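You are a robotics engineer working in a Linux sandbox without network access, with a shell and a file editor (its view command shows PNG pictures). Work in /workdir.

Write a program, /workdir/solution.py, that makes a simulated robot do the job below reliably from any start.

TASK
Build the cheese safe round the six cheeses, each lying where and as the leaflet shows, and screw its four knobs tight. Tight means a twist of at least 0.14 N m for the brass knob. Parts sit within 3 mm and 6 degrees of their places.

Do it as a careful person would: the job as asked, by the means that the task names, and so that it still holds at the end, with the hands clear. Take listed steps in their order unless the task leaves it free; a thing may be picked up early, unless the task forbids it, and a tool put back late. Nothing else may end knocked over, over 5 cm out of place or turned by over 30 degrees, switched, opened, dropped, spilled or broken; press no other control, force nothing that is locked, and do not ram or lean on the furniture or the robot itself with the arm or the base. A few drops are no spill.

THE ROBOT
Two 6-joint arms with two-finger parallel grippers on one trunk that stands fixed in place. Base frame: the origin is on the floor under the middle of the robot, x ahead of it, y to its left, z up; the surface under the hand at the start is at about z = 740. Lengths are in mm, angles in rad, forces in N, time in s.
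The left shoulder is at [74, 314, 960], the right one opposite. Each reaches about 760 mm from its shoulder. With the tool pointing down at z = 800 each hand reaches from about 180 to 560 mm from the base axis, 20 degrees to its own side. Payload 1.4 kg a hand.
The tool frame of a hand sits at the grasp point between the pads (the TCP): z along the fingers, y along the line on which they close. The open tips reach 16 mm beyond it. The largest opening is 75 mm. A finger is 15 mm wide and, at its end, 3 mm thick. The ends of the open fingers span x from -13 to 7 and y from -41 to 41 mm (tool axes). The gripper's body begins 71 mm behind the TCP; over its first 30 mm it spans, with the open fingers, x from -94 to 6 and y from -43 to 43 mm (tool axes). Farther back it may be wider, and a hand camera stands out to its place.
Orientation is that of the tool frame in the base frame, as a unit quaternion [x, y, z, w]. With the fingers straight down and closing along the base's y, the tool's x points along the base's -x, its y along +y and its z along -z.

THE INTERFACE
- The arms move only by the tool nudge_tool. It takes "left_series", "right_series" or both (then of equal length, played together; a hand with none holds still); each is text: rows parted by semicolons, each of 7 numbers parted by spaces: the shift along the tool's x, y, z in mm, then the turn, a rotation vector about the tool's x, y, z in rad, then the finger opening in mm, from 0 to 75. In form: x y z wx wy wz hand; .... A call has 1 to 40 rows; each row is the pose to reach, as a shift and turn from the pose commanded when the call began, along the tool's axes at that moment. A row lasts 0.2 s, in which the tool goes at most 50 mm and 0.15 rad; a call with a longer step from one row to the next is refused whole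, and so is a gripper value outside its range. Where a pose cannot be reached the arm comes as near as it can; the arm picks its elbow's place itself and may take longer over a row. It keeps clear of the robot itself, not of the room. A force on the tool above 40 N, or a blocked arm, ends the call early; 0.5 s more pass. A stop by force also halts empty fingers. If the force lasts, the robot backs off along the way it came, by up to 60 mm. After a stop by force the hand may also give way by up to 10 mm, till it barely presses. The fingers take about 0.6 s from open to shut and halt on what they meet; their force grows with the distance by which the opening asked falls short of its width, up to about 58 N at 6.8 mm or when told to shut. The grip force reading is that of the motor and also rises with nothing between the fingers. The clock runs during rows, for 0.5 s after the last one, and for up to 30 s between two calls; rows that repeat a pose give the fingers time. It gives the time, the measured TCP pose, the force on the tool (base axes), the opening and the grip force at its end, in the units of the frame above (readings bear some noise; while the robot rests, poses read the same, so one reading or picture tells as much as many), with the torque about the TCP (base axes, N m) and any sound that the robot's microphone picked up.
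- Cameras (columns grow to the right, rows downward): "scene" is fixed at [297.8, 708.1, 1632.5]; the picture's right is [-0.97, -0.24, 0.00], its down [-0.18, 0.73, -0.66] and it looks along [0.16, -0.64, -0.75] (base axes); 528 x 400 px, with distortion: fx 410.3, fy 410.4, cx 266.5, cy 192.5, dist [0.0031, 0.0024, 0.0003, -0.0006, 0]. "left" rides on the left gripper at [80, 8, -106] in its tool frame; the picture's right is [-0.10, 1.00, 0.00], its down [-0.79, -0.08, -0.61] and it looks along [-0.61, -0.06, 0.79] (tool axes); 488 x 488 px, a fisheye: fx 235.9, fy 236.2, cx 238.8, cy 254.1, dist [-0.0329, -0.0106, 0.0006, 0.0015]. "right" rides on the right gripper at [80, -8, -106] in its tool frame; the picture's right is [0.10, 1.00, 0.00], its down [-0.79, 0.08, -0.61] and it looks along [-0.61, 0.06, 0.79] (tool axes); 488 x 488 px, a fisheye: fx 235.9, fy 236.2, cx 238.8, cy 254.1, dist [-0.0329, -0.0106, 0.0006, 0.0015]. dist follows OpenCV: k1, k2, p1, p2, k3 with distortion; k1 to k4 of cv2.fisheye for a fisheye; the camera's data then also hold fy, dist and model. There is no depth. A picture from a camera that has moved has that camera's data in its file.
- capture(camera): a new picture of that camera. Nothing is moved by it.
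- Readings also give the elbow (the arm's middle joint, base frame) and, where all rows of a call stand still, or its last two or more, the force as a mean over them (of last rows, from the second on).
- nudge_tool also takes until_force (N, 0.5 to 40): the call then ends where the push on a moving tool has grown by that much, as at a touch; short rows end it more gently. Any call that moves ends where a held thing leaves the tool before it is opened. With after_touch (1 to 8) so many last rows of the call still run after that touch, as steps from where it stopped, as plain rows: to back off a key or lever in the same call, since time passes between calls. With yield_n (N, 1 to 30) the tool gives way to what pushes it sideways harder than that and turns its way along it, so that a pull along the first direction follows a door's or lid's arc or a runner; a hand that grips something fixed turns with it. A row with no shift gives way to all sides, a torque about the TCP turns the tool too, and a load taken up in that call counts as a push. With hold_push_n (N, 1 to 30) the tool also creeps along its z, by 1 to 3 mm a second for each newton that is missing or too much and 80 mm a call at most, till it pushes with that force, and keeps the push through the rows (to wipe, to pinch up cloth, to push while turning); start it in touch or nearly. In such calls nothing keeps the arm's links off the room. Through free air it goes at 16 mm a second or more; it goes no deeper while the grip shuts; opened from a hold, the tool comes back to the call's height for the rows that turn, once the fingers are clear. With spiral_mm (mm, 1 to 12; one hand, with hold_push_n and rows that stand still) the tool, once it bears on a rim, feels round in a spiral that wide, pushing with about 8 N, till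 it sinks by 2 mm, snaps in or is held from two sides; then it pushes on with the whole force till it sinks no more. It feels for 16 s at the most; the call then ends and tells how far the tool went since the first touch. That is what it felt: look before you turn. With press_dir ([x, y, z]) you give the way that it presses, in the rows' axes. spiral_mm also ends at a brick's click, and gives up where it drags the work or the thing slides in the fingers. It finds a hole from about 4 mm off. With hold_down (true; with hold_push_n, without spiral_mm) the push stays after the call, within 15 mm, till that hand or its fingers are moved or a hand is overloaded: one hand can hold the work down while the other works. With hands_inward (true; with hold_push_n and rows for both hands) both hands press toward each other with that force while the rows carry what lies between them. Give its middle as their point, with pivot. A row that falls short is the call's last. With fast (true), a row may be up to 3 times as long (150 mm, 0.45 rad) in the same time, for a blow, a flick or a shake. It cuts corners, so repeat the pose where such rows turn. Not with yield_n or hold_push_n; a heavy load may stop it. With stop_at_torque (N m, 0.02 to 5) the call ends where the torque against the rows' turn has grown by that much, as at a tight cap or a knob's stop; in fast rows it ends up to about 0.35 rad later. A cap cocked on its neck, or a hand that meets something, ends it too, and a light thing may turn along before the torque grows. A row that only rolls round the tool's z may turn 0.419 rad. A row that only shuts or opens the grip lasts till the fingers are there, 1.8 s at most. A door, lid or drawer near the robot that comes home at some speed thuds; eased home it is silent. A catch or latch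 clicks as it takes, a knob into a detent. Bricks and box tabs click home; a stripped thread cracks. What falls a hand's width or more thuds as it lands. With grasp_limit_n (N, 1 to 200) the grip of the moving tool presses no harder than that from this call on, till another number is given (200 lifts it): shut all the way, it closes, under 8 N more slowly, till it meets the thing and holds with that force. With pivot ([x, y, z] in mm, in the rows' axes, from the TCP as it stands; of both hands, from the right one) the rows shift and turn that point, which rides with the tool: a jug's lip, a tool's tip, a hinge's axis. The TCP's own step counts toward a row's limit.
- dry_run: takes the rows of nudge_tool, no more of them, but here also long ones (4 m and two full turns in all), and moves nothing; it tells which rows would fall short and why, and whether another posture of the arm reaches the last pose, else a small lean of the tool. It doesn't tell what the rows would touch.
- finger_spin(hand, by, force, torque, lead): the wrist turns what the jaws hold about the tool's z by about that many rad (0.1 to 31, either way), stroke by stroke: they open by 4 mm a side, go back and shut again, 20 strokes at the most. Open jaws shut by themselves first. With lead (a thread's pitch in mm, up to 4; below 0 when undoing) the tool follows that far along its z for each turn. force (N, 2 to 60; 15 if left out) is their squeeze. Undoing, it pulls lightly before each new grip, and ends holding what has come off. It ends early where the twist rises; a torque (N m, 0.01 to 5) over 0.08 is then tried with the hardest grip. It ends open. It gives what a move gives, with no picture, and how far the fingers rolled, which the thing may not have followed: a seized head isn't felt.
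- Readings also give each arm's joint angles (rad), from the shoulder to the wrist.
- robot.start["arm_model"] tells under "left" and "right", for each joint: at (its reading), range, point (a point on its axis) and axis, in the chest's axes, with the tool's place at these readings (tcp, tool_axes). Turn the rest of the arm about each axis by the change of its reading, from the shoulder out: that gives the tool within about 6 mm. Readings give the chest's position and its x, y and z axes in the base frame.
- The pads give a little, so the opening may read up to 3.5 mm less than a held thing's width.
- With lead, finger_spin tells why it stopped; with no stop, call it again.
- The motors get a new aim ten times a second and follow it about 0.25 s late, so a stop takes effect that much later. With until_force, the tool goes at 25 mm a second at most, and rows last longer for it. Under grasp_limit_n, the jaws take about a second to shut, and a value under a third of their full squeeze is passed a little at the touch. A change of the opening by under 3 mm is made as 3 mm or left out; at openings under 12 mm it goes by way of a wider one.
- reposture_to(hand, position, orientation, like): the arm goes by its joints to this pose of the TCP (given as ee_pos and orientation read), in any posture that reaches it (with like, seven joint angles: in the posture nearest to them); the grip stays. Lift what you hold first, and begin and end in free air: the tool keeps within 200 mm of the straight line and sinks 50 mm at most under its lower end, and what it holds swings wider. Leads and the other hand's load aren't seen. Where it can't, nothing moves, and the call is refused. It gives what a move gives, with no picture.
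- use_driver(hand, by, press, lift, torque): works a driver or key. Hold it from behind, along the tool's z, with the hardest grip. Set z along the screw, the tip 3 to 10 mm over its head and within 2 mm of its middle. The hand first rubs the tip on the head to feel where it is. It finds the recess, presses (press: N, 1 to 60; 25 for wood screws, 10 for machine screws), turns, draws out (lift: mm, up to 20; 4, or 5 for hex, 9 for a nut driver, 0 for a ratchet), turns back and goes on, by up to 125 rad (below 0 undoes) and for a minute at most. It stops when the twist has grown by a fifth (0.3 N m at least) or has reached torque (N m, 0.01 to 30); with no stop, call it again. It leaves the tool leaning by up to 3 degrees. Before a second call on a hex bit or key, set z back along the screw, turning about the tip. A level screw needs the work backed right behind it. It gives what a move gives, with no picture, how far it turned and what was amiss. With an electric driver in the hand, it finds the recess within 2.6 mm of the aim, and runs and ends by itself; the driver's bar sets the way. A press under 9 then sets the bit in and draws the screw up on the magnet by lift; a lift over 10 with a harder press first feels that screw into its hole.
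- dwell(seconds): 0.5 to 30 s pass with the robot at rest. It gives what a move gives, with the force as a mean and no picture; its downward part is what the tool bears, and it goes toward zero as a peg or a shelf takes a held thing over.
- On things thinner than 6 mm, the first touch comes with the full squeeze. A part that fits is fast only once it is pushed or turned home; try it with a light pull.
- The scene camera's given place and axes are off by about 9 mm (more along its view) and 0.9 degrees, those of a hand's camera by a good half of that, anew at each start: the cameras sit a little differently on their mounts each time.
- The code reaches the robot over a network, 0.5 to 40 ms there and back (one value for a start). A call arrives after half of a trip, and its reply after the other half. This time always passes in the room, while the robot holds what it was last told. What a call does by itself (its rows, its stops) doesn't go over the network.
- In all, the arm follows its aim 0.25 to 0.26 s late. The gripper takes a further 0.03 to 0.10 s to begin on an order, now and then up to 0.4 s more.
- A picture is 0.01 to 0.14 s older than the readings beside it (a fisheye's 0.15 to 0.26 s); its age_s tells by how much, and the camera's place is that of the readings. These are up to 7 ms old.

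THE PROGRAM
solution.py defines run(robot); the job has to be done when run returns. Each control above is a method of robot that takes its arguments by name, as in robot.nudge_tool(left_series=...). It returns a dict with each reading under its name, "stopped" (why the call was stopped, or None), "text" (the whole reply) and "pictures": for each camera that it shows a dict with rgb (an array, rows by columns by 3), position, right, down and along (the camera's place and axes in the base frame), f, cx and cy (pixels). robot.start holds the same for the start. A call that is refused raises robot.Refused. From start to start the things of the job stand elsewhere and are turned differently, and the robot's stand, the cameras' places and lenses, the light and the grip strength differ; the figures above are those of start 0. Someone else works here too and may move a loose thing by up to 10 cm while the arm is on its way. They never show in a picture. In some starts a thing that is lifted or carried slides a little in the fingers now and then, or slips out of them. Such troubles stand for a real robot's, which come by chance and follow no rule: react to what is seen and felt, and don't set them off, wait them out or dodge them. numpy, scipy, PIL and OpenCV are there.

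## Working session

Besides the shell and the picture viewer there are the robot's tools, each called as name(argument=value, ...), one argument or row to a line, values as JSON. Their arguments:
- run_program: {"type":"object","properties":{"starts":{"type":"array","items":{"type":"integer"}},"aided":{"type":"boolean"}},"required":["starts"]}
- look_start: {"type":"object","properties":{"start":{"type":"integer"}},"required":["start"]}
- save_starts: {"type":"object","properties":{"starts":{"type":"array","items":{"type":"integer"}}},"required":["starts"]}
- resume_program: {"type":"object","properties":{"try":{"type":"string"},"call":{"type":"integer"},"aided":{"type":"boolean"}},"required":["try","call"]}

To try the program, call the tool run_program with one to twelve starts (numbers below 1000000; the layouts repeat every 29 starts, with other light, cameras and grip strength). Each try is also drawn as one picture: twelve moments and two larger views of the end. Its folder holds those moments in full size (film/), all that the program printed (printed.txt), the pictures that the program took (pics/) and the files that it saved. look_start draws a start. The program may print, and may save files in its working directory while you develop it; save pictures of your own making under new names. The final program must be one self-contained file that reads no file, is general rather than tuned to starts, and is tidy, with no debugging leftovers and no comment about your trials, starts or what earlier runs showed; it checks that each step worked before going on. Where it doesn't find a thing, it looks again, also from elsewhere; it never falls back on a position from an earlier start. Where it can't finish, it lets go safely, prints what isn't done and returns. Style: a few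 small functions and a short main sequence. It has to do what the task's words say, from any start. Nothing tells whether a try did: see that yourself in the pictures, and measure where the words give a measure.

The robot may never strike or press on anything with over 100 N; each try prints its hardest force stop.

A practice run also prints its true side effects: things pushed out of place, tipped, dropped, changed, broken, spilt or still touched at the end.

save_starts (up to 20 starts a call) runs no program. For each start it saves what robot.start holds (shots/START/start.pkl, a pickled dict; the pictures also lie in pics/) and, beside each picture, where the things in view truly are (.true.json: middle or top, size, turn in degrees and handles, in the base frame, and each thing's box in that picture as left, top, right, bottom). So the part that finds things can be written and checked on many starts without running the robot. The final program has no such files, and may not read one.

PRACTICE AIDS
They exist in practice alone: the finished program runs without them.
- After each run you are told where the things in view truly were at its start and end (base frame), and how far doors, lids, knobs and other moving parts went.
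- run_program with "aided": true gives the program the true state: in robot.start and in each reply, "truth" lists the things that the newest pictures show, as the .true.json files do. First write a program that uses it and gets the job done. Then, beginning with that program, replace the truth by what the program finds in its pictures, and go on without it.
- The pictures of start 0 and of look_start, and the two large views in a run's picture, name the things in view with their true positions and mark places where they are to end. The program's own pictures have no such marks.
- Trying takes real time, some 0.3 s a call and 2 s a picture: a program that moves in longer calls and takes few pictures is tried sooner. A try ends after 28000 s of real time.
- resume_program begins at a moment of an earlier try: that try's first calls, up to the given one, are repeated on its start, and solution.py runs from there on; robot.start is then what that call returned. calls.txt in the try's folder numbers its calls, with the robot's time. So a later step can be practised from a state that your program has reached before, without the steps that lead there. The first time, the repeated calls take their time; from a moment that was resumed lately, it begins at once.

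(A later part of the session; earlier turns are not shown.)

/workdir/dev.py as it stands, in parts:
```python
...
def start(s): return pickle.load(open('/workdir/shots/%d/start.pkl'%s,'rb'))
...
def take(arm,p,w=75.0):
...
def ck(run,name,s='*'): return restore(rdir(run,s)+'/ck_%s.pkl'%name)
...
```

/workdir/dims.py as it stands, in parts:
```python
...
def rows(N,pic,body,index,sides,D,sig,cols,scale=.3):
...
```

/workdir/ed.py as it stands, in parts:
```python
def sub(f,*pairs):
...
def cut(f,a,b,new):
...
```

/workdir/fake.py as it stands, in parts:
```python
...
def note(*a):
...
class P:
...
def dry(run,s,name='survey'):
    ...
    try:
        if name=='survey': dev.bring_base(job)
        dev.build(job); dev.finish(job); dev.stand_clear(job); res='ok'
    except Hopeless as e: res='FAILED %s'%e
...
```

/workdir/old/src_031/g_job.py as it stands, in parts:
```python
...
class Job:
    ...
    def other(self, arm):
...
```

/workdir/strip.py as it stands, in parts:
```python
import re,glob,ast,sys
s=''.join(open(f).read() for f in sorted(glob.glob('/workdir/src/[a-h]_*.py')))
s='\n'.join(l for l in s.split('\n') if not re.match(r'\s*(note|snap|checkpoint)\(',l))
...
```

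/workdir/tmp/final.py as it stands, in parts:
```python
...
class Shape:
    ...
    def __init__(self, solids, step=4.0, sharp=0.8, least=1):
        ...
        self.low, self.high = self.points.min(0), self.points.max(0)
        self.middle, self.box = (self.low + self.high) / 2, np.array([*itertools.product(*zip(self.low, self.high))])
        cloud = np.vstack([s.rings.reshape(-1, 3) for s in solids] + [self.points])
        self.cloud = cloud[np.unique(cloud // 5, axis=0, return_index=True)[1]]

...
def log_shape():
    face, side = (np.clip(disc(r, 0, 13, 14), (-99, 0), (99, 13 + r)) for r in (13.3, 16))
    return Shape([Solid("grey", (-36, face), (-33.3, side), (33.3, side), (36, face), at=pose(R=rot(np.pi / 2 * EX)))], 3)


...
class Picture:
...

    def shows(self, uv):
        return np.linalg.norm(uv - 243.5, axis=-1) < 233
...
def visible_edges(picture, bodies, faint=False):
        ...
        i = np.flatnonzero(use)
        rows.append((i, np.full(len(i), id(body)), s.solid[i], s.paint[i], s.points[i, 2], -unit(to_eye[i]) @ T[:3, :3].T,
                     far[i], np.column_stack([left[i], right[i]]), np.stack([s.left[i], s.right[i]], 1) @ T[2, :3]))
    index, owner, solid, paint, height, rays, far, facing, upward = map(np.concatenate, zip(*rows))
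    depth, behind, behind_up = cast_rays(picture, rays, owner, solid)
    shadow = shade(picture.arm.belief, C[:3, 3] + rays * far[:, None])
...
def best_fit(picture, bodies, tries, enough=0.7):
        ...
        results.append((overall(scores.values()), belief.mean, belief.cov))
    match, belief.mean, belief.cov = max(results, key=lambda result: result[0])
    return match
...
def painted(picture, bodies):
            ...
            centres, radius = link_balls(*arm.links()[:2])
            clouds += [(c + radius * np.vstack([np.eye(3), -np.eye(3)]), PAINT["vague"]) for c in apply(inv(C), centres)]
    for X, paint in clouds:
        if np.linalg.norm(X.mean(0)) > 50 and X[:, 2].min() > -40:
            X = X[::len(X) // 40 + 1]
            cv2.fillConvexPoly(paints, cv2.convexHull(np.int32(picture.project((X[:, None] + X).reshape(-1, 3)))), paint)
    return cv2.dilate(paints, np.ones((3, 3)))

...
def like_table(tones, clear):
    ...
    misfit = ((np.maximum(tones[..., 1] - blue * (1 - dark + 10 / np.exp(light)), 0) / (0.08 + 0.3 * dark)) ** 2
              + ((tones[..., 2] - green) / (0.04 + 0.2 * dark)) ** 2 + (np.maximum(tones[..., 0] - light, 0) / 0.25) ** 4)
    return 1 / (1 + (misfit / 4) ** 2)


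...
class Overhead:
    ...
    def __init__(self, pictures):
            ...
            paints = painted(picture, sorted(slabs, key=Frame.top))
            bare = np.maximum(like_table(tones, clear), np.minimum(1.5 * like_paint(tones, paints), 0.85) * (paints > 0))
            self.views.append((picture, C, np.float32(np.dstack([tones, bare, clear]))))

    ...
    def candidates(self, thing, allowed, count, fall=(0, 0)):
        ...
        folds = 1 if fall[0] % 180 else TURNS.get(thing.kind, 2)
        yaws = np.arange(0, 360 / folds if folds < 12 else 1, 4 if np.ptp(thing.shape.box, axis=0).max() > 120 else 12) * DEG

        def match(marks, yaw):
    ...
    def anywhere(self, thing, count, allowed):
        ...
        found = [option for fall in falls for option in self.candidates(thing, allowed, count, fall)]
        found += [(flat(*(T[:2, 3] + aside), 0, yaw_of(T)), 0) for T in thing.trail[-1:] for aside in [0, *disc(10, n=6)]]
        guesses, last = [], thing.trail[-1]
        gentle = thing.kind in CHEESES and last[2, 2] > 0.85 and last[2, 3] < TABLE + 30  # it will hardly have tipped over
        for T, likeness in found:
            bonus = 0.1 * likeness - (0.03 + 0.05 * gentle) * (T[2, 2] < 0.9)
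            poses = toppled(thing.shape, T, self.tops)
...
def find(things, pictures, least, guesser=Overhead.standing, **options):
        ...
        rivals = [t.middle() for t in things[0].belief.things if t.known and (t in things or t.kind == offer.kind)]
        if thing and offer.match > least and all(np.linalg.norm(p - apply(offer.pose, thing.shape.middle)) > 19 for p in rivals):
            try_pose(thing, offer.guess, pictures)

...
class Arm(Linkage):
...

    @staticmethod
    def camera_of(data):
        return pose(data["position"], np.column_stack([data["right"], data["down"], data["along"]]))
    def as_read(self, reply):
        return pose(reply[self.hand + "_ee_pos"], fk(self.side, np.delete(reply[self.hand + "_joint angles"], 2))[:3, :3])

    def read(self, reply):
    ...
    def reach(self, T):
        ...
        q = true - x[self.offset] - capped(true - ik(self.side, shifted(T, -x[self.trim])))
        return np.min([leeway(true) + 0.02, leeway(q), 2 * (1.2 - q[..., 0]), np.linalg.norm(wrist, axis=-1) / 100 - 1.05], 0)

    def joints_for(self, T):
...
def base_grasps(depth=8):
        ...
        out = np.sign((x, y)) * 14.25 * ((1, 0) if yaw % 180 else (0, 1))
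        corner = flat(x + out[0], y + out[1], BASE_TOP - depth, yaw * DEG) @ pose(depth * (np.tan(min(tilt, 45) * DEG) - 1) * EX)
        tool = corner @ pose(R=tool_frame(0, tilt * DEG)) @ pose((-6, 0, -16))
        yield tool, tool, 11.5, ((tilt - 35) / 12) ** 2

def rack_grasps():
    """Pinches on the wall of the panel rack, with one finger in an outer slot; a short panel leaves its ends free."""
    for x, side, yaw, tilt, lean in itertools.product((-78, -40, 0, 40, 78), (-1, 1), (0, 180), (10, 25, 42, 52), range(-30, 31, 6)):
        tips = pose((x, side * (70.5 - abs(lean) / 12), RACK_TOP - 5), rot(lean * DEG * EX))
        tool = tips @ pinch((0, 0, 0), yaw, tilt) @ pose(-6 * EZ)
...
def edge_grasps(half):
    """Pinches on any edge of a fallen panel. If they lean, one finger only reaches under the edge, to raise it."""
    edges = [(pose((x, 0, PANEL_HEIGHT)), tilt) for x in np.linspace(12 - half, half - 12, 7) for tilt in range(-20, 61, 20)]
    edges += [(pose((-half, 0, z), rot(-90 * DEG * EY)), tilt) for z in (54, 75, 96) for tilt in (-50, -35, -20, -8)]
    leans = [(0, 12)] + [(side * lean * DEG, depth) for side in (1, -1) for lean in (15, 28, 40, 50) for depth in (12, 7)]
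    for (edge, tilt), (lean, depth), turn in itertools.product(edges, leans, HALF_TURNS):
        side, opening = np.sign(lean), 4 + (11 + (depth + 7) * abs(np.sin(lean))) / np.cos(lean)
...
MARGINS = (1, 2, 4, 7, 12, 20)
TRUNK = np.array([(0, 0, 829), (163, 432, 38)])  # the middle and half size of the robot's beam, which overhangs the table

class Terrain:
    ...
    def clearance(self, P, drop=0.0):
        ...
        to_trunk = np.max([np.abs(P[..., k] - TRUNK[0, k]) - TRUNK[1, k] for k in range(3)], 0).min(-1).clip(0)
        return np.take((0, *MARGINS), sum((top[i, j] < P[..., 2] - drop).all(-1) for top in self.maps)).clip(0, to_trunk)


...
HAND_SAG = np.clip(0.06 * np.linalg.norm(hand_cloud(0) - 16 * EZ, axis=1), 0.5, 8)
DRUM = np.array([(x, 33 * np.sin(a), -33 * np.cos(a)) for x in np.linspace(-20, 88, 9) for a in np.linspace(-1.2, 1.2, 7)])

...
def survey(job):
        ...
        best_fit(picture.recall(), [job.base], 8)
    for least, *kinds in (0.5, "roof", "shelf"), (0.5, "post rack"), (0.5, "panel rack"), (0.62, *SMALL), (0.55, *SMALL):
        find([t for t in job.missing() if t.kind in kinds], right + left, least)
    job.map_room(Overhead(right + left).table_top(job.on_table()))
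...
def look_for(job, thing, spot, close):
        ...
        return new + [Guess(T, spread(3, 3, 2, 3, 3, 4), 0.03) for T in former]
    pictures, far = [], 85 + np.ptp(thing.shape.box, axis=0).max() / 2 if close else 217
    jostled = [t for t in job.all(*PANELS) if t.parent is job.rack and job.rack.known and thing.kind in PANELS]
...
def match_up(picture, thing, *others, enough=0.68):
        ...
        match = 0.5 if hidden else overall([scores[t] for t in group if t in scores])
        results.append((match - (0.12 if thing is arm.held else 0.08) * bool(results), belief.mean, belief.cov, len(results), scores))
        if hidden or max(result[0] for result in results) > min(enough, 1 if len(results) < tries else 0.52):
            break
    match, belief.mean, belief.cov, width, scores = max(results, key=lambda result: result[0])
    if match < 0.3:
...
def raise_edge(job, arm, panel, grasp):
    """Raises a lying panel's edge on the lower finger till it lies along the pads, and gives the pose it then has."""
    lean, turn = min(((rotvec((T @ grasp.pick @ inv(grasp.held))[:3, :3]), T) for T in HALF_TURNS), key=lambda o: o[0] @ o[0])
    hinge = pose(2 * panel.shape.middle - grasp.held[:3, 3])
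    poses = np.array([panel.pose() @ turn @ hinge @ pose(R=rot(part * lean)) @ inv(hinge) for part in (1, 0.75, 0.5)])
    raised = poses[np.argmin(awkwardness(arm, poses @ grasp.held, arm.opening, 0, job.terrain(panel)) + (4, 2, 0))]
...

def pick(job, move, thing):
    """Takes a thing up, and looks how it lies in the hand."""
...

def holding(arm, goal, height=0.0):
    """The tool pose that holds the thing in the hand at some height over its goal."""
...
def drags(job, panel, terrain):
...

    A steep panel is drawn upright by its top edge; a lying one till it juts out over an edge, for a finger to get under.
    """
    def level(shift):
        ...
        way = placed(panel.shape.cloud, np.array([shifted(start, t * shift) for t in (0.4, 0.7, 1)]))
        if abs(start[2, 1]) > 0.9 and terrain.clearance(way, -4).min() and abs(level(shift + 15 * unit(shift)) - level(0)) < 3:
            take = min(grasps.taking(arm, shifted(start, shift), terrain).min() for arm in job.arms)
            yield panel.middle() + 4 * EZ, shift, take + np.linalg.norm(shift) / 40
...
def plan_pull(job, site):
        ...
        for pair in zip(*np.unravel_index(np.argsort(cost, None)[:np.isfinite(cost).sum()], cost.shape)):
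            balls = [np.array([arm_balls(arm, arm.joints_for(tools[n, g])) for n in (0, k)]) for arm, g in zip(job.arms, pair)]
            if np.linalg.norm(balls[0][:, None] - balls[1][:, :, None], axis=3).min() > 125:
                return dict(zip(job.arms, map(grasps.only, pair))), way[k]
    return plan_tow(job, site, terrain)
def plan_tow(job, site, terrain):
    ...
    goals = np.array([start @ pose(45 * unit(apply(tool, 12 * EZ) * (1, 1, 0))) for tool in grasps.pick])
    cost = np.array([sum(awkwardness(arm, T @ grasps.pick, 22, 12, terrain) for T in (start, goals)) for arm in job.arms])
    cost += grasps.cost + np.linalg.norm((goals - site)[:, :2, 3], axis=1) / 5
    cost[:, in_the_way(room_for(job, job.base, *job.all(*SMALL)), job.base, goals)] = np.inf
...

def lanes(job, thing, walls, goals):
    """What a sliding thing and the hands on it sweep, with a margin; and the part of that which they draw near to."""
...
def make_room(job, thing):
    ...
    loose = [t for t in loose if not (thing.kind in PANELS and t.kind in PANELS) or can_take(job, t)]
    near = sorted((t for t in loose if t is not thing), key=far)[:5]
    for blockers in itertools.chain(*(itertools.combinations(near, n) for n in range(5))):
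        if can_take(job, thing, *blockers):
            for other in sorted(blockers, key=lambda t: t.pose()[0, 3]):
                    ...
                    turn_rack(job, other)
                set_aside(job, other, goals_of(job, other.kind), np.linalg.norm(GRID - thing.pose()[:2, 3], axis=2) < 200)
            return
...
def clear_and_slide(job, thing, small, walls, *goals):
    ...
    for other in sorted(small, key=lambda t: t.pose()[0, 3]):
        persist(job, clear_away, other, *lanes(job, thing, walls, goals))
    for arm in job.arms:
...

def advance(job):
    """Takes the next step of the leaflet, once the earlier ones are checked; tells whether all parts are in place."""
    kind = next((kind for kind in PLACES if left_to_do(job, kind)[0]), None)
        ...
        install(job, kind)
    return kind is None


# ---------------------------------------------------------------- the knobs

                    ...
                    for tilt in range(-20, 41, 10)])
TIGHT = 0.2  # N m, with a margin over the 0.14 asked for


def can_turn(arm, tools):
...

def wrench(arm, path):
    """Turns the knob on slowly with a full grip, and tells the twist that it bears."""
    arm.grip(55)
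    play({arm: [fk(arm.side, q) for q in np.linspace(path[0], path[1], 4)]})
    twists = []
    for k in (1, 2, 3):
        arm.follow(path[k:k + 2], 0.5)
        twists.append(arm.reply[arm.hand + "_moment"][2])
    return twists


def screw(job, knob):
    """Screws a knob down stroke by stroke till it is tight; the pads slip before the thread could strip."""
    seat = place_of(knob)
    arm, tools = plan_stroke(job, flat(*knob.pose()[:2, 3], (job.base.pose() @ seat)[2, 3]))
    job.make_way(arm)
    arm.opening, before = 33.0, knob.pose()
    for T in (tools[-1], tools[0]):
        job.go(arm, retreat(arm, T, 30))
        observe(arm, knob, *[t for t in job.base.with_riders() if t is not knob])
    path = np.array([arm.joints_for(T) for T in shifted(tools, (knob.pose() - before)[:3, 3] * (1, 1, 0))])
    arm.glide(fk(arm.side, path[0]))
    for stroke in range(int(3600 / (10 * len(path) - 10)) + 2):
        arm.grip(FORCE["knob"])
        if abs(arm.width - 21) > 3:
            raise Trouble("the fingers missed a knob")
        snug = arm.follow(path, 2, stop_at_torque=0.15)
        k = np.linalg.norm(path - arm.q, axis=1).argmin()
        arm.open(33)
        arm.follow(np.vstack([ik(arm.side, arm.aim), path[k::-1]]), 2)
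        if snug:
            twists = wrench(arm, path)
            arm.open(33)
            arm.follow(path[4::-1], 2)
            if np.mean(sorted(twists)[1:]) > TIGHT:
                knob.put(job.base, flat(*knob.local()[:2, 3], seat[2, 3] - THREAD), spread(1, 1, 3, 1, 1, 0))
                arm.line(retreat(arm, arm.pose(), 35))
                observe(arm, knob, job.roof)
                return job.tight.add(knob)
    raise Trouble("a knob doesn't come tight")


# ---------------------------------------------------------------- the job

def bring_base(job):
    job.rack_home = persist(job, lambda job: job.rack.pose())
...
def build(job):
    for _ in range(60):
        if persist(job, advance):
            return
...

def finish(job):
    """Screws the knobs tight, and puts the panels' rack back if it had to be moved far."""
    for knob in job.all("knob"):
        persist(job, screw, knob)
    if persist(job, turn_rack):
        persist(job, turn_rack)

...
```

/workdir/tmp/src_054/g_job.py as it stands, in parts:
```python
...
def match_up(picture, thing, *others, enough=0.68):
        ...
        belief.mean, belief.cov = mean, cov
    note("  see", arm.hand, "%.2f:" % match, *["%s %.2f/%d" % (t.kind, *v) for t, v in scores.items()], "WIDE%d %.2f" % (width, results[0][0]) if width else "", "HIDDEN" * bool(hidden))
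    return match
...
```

```bash
cd /workdir && export OMP_NUM_THREADS=1 && python - <<'E'
import sys; sys.path.insert(0,'/workdir')
from ed import *
sub('b_','''    return Shape([Solid("grey", (-36, face), (-33.3, side), (33.3, side), (36, face), at=pose(R=rot(np.pi / 2 * EX)))], 3)
''','''    levels = (-36, face), (-33.3, side), (33.3, side), (36, face)
    return Shape([Solid("grey", *levels, at=pose(R=rot(np.pi / 2 * EX)))], 3)
''')
sub('c_','''        rows.append((i, np.full(len(i), id(body)), s.solid[i], s.paint[i], s.points[i, 2], -unit(to_eye[i]) @ T[:3, :3].T,
                     far[i], np.column_stack([left[i], right[i]]), np.stack([s.left[i], s.right[i]], 1) @ T[2, :3]))
''','''        rows.append((i, np.full(len(i), id(body)), s.solid[i], s.paint[i], s.points[i, 2],
                     -unit(to_eye[i]) @ T[:3, :3].T, far[i], np.column_stack([left[i], right[i]]),
                     np.stack([s.left[i], s.right[i]], 1) @ T[2, :3]))
''','''    def shows(self, uv):''','''    @staticmethod
    def shows(uv):''')
sub('d_','''            clouds += [(c + radius * np.vstack([np.eye(3), -np.eye(3)]), PAINT["vague"]) for c in apply(inv(C), centres)]
''','''            ball = radius * np.vstack([np.eye(3), -np.eye(3)])
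            clouds += [(centre + ball, PAINT["vague"]) for centre in apply(inv(C), centres)]
''','''            cv2.fillConvexPoly(paints, cv2.convexHull(np.int32(picture.project((X[:, None] + X).reshape(-1, 3)))), paint)
''','''            pixels = picture.project((X[:, None] + X).reshape(-1, 3))
            cv2.fillConvexPoly(paints, cv2.convexHull(np.int32(pixels)), paint)
''','''              + ((tones[..., 2] - green) / (0.04 + 0.2 * dark)) ** 2 + (np.maximum(tones[..., 0] - light, 0) / 0.25) ** 4)
''','''              + ((tones[..., 2] - green) / (0.04 + 0.2 * dark)) ** 2
              + (np.maximum(tones[..., 0] - light, 0) / 0.25) ** 4)
''','''            bare = np.maximum(like_table(tones, clear), np.minimum(1.5 * like_paint(tones, paints), 0.85) * (paints > 0))
''','''            like_slab = np.minimum(1.5 * like_paint(tones, paints), 0.85) * (paints > 0)
            bare = np.maximum(like_table(tones, clear), like_slab)
''','''        yaws = np.arange(0, 360 / folds if folds < 12 else 1, 4 if np.ptp(thing.shape.box, axis=0).max() > 120 else 12) * DEG
''','''        yaws = np.arange(0, 360 / folds if folds < 12 else 1, 4 if thing.shape.size > 120 else 12) * DEG
''','''        found += [(flat(*(T[:2, 3] + aside), 0, yaw_of(T)), 0) for T in thing.trail[-1:] for aside in [0, *disc(10, n=6)]]
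        guesses, last = [], thing.trail[-1]
        gentle = thing.kind in CHEESES and last[2, 2] > 0.85 and last[2, 3] < TABLE + 30  # it will hardly have tipped over
''','''        guesses, last = [], thing.trail[-1]
        found += [(flat(*(last[:2, 3] + aside), 0, yaw_of(last)), 0) for aside in [0, *disc(10, n=6)]]
        gentle = thing.kind in CHEESES and last[2, 2] > 0.85 and last[2, 3] < TABLE + 30  # too low a fall to tip it
''','''        if thing and offer.match > least and all(np.linalg.norm(p - apply(offer.pose, thing.shape.middle)) > 19 for p in rivals):
''','''        middle = apply(offer.pose, SHAPES[offer.kind].middle)
        if thing and offer.match > least and all(np.linalg.norm(p - middle) > 19 for p in rivals):
''')
sub('b_','''        self.middle, self.box = (self.low + self.high) / 2, np.array([*itertools.product(*zip(self.low, self.high))])
''','''        self.middle, self.size = (self.low + self.high) / 2, max(self.high - self.low)
        self.box = np.array([*itertools.product(*zip(self.low, self.high))])
''')
sub('e_','''        return pose(reply[self.hand + "_ee_pos"], fk(self.side, np.delete(reply[self.hand + "_joint angles"], 2))[:3, :3])
''','''        q = np.delete(reply[self.hand + "_joint angles"], 2)
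        return pose(reply[self.hand + "_ee_pos"], fk(self.side, q)[:3, :3])
''','''        return np.min([leeway(true) + 0.02, leeway(q), 2 * (1.2 - q[..., 0]), np.linalg.norm(wrist, axis=-1) / 100 - 1.05], 0)
''','''        off_chest = np.minimum(2 * (1.2 - q[..., 0]), np.linalg.norm(wrist, axis=-1) / 100 - 1.05)
        return np.min([leeway(true) + 0.02, leeway(q), off_chest], 0)
''')
sub('f_','''        corner = flat(x + out[0], y + out[1], BASE_TOP - depth, yaw * DEG) @ pose(depth * (np.tan(min(tilt, 45) * DEG) - 1) * EX)
        tool = corner @ pose(R=tool_frame(0, tilt * DEG)) @ pose((-6, 0, -16))
''','''        wall = flat(x + out[0], y + out[1], BASE_TOP - depth, yaw * DEG)
        ahead = depth * (np.tan(min(tilt, 45) * DEG) - 1)
        tool = wall @ pose(ahead * EX, tool_frame(0, tilt * DEG)) @ pose((-6, 0, -16))
''','''    for x, side, yaw, tilt, lean in itertools.product((-78, -40, 0, 40, 78), (-1, 1), (0, 180), (10, 25, 42, 52), range(-30, 31, 6)):
''','''    options = (-78, -40, 0, 40, 78), (-1, 1), (0, 180), (10, 25, 42, 52), range(-30, 31, 6)
    for x, side, yaw, tilt, lean in itertools.product(*options):
''','''    edges = [(pose((x, 0, PANEL_HEIGHT)), tilt) for x in np.linspace(12 - half, half - 12, 7) for tilt in range(-20, 61, 20)]
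''','''    along = np.linspace(12 - half, half - 12, 7)
    edges = [(pose((x, 0, PANEL_HEIGHT)), tilt) for x in along for tilt in range(-20, 61, 20)]
''','''    leans = [(0, 12)] + [(side * lean * DEG, depth) for side in (1, -1) for lean in (15, 28, 40, 50) for depth in (12, 7)]
''','''    leans = [(0, 12)] + [(lean * DEG, depth) for lean in (15, 28, 40, 50, -15, -28, -40, -50) for depth in (12, 7)]
''','''  # the middle and half size of the robot's beam, which overhangs the table''','''  # the middle and half size of the robot's beam over the table''',
'''        return np.take((0, *MARGINS), sum((top[i, j] < P[..., 2] - drop).all(-1) for top in self.maps)).clip(0, to_trunk)
''','''        kept = sum((top[i, j] < P[..., 2] - drop).all(-1) for top in self.maps)
        return np.take((0, *MARGINS), kept).clip(0, to_trunk)
''','''DRUM = np.array([(x, 33 * np.sin(a), -33 * np.cos(a)) for x in np.linspace(-20, 88, 9) for a in np.linspace(-1.2, 1.2, 7)])''',
'''DRUM = np.array([rot(a * EX) @ (x, 0, -33) for x in np.linspace(-20, 88, 9) for a in np.linspace(-1.2, 1.2, 7)])''')
sub('g_','''    for least, *kinds in (0.5, "roof", "shelf"), (0.5, "post rack"), (0.5, "panel rack"), (0.62, *SMALL), (0.55, *SMALL):
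''','''    passes = (0.5, "roof", "shelf"), (0.5, "post rack"), (0.5, "panel rack"), (0.62, *SMALL), (0.55, *SMALL)
    for least, *kinds in passes:
''','85 + np.ptp(thing.shape.box, axis=0).max() / 2','85 + thing.shape.size / 2',
'''        results.append((match - (0.12 if thing is arm.held else 0.08) * bool(results), belief.mean, belief.cov, len(results), scores))
''','''        results.append((match - (0.12 if thing is arm.held else 0.08) * bool(results), belief.mean, belief.cov))
''','''    match, belief.mean, belief.cov, width, scores = max''','''    match, belief.mean, belief.cov = max''',
'''"WIDE%d %.2f" % (width, results[0][0]) if width else ""''','''"WIDE %.2f" % results[0][0] if match != results[0][0] else ""''',
'''    lean, turn = min(((rotvec((T @ grasp.pick @ inv(grasp.held))[:3, :3]), T) for T in HALF_TURNS), key=lambda o: o[0] @ o[0])
    hinge = pose(2 * panel.shape.middle - grasp.held[:3, 3])
''','''    turn = min(HALF_TURNS, key=lambda T: gap(T @ grasp.pick, grasp.held)[1])
    lean = rotvec((turn @ grasp.pick @ inv(grasp.held))[:3, :3])
    hinge = pose(2 * panel.shape.middle - grasp.held[:3, 3])
''','''    A steep panel is drawn upright by its top edge; a lying one till it juts out over an edge, for a finger to get under.
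''','''    A steep panel is drawn upright by its top; a lying one till it juts out over an edge, for a finger to get under.
''','''        if abs(start[2, 1]) > 0.9 and terrain.clearance(way, -4).min() and abs(level(shift + 15 * unit(shift)) - level(0)) < 3:
''','''        slides = abs(start[2, 1]) > 0.9 and terrain.clearance(way, -4).min()
        if slides and abs(level(shift + 15 * unit(shift)) - level(0)) < 3:
''')
sub('h_','''            balls = [np.array([arm_balls(arm, arm.joints_for(tools[n, g])) for n in (0, k)]) for arm, g in zip(job.arms, pair)]
''','''            balls = [np.array([arm_balls(arm, arm.joints_for(tools[n, g])) for n in (0, k)])
                     for arm, g in zip(job.arms, pair)]
''','''    cost = np.array([sum(awkwardness(arm, T @ grasps.pick, 22, 12, terrain) for T in (start, goals)) for arm in job.arms])
''','''    ends = start @ grasps.pick, goals @ grasps.pick
    cost = np.array([sum(awkwardness(arm, tools, 22, 12, terrain) for tools in ends) for arm in job.arms])
''','''    near = sorted((t for t in loose if t is not thing), key=far)[:5]
''','''    near = sorted((t for t in loose if t is not thing), key=far)[:5]
    around = np.linalg.norm(GRID - thing.pose()[:2, 3], axis=2) < 200
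''','''goals_of(job, other.kind), np.linalg.norm(GRID - thing.pose()[:2, 3], axis=2) < 200)''','''goals_of(job, other.kind), around)''',
'def lanes(job, thing,','def lanes(thing,','*lanes(job, thing,','*lanes(thing,')
s=open('/workdir/src/h_main.py').read()
i=s.index('def advance(job):'); j=s.index('# ---------------------------------------------------------------- the knobs')
adv=s[i:j]; s=s[:i]+s[j:]
adv=adv.replace('tells whether all parts are in place.','tells whether all are done.').replace('''    return kind is None
''','''    else:
        checkpoint(job, "screw#")
        screw(job, min((t for t in job.all("knob") if t not in job.tight), key=lambda t: t.losses))
    return len(job.tight) == 4
''')
s=s.replace('def bring_base(job):',adv+'def bring_base(job):')
open('/workdir/src/h_main.py','w').write(s)
cut('h_','def wrench(','# ---------------------------------------------------------------- the job','''def wrench(arm, path):
    """Turns the knob on slowly with a full grip, and tells the twist that it bears."""
    arm.grip(55)
    play({arm: [fk(arm.side, q) for q in np.linspace(path[0], path[1], 4)]})
    twists = []
    for k in (1, 2, 3):
        arm.follow(path[k:k + 2], 0.5)
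        twists.append(arm.reply[arm.hand + "_moment"][2])
    note("  twists", twists)
    arm.open(33)
    arm.follow(path[4::-1], 2)
    return np.mean(sorted(twists)[1:])


def stroke(arm, knob, path):
    """Turns a knob along a path and goes back with open fingers; tells whether the knob has come to bear."""
    arm.grip(FORCE["knob"])
    if abs(arm.width - 21) > 3:
        give_up_on(knob)
    snug = arm.follow(path, 2, stop_at_torque=0.15)
    k = np.linalg.norm(path - arm.q, axis=1).argmin()
    note("  stroke", k, snug, arm.width, arm.reply[arm.hand + "_moment"][2], arm.lag())
    arm.open(33)
    arm.follow(np.vstack([ik(arm.side, arm.aim), path[k::-1]]), 2)
    return snug


def screw(job, knob):
    """Screws a knob down stroke by stroke till it is tight; the pads slip before the thread could strip."""
    seat = place_of(knob)
    arm, tools = plan_stroke(job, flat(*knob.pose()[:2, 3], (job.base.pose() @ seat)[2, 3]))
    note("SCREW", arm.hand, len(tools) * 10 - 10, np.arccos(-tools[0][2, 2]) / DEG)
    job.make_way(arm)
    arm.opening, before = 33.0, knob.pose()
    for T in (tools[-1], tools[0]):
        job.go(arm, retreat(arm, T, 30))
        observe(arm, knob, *[t for t in job.base.with_riders() if t is not knob])
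    path = np.array([arm.joints_for(T) for T in shifted(tools, (knob.pose() - before)[:3, 3] * (1, 1, 0))])
    arm.glide(fk(arm.side, path[0]))
    for _ in range(36 * MOST_TURNS // (len(path) - 1) + 2):
        if stroke(arm, knob, path) and (torque := wrench(arm, path)) > TIGHT:
            print("A knob is tight: it bears %.2f N m." % torque)
            job.tight.add(knob)
            knob.put(job.base, flat(*knob.local()[:2, 3], seat[2, 3] - THREAD), PLAY["knob"])
            return arm.line(retreat(arm, arm.pose(), 35))
    knob.lose()
    raise Trouble("a knob doesn't come tight")


''')
sub('h_','''TIGHT = 0.2  # N m, with a margin over the 0.14 asked for
''','''TIGHT = 0.2  # N m, with a margin over the 0.14 asked for
MOST_TURNS = 10
''','''    else:
        checkpoint(job, "screw#")
        screw(job, min((t for t in job.all("knob") if t not in job.tight), key=lambda t: t.losses))
''','''    elif slack := [t for t in job.all("knob") if t not in job.tight]:
        checkpoint(job, "screw#")
        screw(job, min(slack, key=lambda t: t.losses))
''','''    for _ in range(60):
        if persist(job, advance):''','''    for _ in range(64):
        if persist(job, advance):''','''def finish(job):
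    """Screws the knobs tight, and puts the panels' rack back if it had to be moved far."""
    checkpoint(job, "built")
    for knob in job.all("knob"):
        persist(job, screw, knob)
''','''def tidy_up(job):
    """Puts the panels' rack back if it had to be moved far."""
''','''        finish(job)
    except (Hopeless, Trouble) as trouble:''','''        tidy_up(job)
        print("The safe is built and its knobs are tight.")
    except (Hopeless, Trouble, robot.Refused) as trouble:''')
sub('x2','finish(job)','tidy_up(job)')
E
sed -i 's/dev.finish(job)/dev.tidy_up(job)/' fake.py; python strip.py tmp/final.py check; sed -n '/^def advance/,$p' tmp/final.py; ./build.sh x2; timeout 500 python fake.py 55 170 | cut -c1-400
```

```text
long pick 34
2700 lines; 1 over 120
    eye, sides = inv(picture.arm.camera.pose()), np.array([post.pose() @ flat(0, 0, 0, k * np.pi / 2) for k in range(4)])
def advance(job):
    """Takes the next step of the leaflet, once the earlier ones are checked; tells whether all are done."""
    kind = next((kind for kind in PLACES if left_to_do(job, kind)[0]), None)
    built = [t for t in job.all(*PLACES) if t.parent is job.base and job.roof.parent is not job.base]
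    open_to_view = [t for t in built if LAYER[t.kind] or job.shelf not in built]
    on_top = [t for t in built if LAYER[kind] < LAYER[t.kind] < LAYER["post"]]
    if any(LAYER[t.kind] < LAYER[kind] or off_place(job, t) > 3 for t in job.unchecked.intersection(open_to_view)):
        inspect(job, [t for t in open_to_view if t in job.unchecked or t.kind in (LIFT if kind == "roof" else CHEESES)])
    elif on_top:
        set_aside(job, on_top[-1], goals_of(job, on_top[-1].kind))
    elif kind:
        install(job, kind)
    elif slack := [t for t in job.all("knob") if t not in job.tight]:
        screw(job, min(slack, key=lambda t: t.losses))
    return len(job.tight) == 4


def bring_base(job):
    job.rack_home = persist(job, lambda job: job.rack.pose())
    for gain in (4, 8, 8, 8, 12, 12, 20, 20):
        if persist(job, pull_base, gain):
            return


def build(job):
    for _ in range(64):
        if persist(job, advance):
            return
    raise Hopeless("some part won't sit in its place")


def tidy_up(job):
    """Puts the panels' rack back if it had to be moved far."""
    if persist(job, turn_rack):
        persist(job, turn_rack)


def stand_clear(job):
    """Sets down what the hands hold and parks them."""
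    for arm in job.arms * 3:
        try:
            draw_back(job, arm)
            if arm.held:
                put_down(job, arm)
            job.park(arm)
        except (Trouble, arm.robot.Refused) as trouble:
            report(job, trouble)


def run(robot):
    job = Job(robot)
    try:
        survey(job)
        bring_base(job)
        build(job)
        tidy_up(job)
        print("The safe is built and its knobs are tight.")
    except (Hopeless, Trouble, robot.Refused) as trouble:
        parts = [t.kind for kind in PLACES for t in left_to_do(job, kind)[0]]
        print("Not done: %s. Parts not in place: %s. Knobs not tight: %d." % (trouble, parts, 4 - len(job.tight)))
    if job.table is not None:
        stand_clear(job)
2843 solution.py
170 ok picks 25 sim 1537 cpu 76 MB 299 ['site [649.2 -17.4 740.1  -0.    0.   86.9] 305.8 -> [358. -22. 740.   0.   0.  90.] 50.1 220', 'PULL 2 (np.int64(89), np.int64(124)) 4.3', 'site [532.7 -19.2 740.    0.    0.   88.1] 121.1 -> [358. -22. 740.   0.   0.  90.] 52.9 220', 'PULL 5 (np.int64(60), np.int64(28)) 8.8', 'site [358. -22. 740.   0.   0.  90.] 42.6 -> [358. -22. 740.   0.   0.  90.] 42.
```

```bash
cd /workdir && export OMP_NUM_THREADS=1 && python - <<'E'
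import sys; sys.path.insert(0,'/workdir')
from ed import *
sub('d_','''    eye, sides = inv(picture.arm.camera.pose()), np.array([post.pose() @ flat(0, 0, 0, k * np.pi / 2) for k in range(4)])
    P = placed(np.array([(10, y, POST_HEIGHT) for y in (-9, 0, 9)]), eye @ sides)
''','''    sides = np.array([post.pose() @ flat(0, 0, 0, k * np.pi / 2) for k in range(4)])
    P = placed(np.array([(10, y, POST_HEIGHT) for y in (-9, 0, 9)]), inv(picture.arm.camera.pose()) @ sides)
''')
s=open('/workdir/src/g_job.py').read()
i=s.index('def pick(job'); j=s.index('def holding(')
old=s[i:j]; L=old.split('\n'); notes=[l for l in L if l.strip().startswith('note(')]
new='''def take_hold(job, arm, thing, grasp):
    """Lowers the fingers round a thing and shuts them on it."""
    before = thing.pose()
    arm.line(before @ grasp.pick)
    if thing.parent is job.rack and thing.tilt() > 3 * DEG:
        before, grasp = flat(*before[:3, 3], yaw_of(before)), grasp._replace(pick=grasp.held)
        arm.line(before @ grasp.pick, 4)
    arm.settle(before @ grasp.pick)
    if thing.kind in PANELS and grasp.width > 8:
        before, grasp = raise_edge(job, arm, thing, grasp), grasp._replace(pick=grasp.held, width=8)
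    off = inv(arm.pose()) @ before @ grasp.pick
%s
    arm.grip(FORCE[thing.kind])
%s
    if not 0.6 * grasp.width - 2 < arm.width < grasp.width + (1.5 if thing.kind == "knob" else 6):
        arm.blocked.append(arm.pose())
        give_up_on(thing)
    slip = twist(np.array([off[0, 3], 0, off[2, 3], 0, rotvec(off[:3, :3])[1], 0]))
    sigma = spread(1.2, 0.5, 0.25, 1, 1.5, 1) if thing.kind in SMALL else spread(1.5, 0.5, 1.5, 1, 2, 1)
    thing.put(arm, slip @ inv(grasp.held), sigma * (3 if thing.tilt() > UPRIGHT else 1), PADS).trail = [before]
    arm.held, arm.held_width = thing, arm.width
    job.askew.discard(thing)


def pick(job, move, thing):
    """Takes a thing up, and looks how it lies in the hand."""
    if move.arm is None:
        raise Trouble("the %%s is out of reach" %% thing.kind)
    arm, racked = move.arm, thing.parent is job.rack
%s
    job.make_way(arm)
    hover(job, arm, thing, move.grasp)
    take_hold(job, arm, thing, move.grasp)
    low, lifted = arm.pose(), shifted(arm.pose(), LIFT.get(thing.kind, 8) * EZ)
    arm.line(lifted, 6)
    arm.line(retreat(arm, lifted, 25))
    if racked and observe(arm, *job.rack.with_riders()) < 0.45 and not arm.has_dropped():
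        arm.line(low, 6)
        arm.held, arm.blocked = None, arm.blocked + [low]
        thing.put(job.rack, inv(job.rack.pose()) @ thing.trail[0], spread(3, 0.5, 0.5, 1, 0.2, 0.3))
        raise Trouble("the rack came up with the panel")
    observe(arm, thing)
%s
    return arm


'''%(notes[1],notes[2],notes[0].replace('grasp.','move.grasp.'),notes[3])
open('/workdir/src/g_job.py','w').write(s[:i]+new+s[j:])
E
python strip.py tmp/final.py check; ./go.sh x2; timeout 60 python - <<'E' | tail -3 | cut -c1-200
import sys; sys.path.insert(0,'/workdir')
import fake,dev
job=dev.ck(55,'based',170)
for a in job.arms: a.robot=fake.R
dev.advance(job); dev.advance(job); print(fake.LOG)
E
rm -rf runs/05[12]_start*/pics; df -h /workdir | tail -1
```

```text
2705 lines; 0 over 120
['PICK pyramid 1.2 right tilt 10.0 w 46.0 [ 341.4 -255.8] 0.0 -> [370.3 -23.  764.4   0.    0.2   0.1] 0.3 9.8', 'PICK white 1.6 left tilt 9.9 w 46.0 [277.3 152.9] 0.1 -> [370.4 -75.  764.4  -0.    0.
/dev/vda        252G  8.4G   73G  11% /
```

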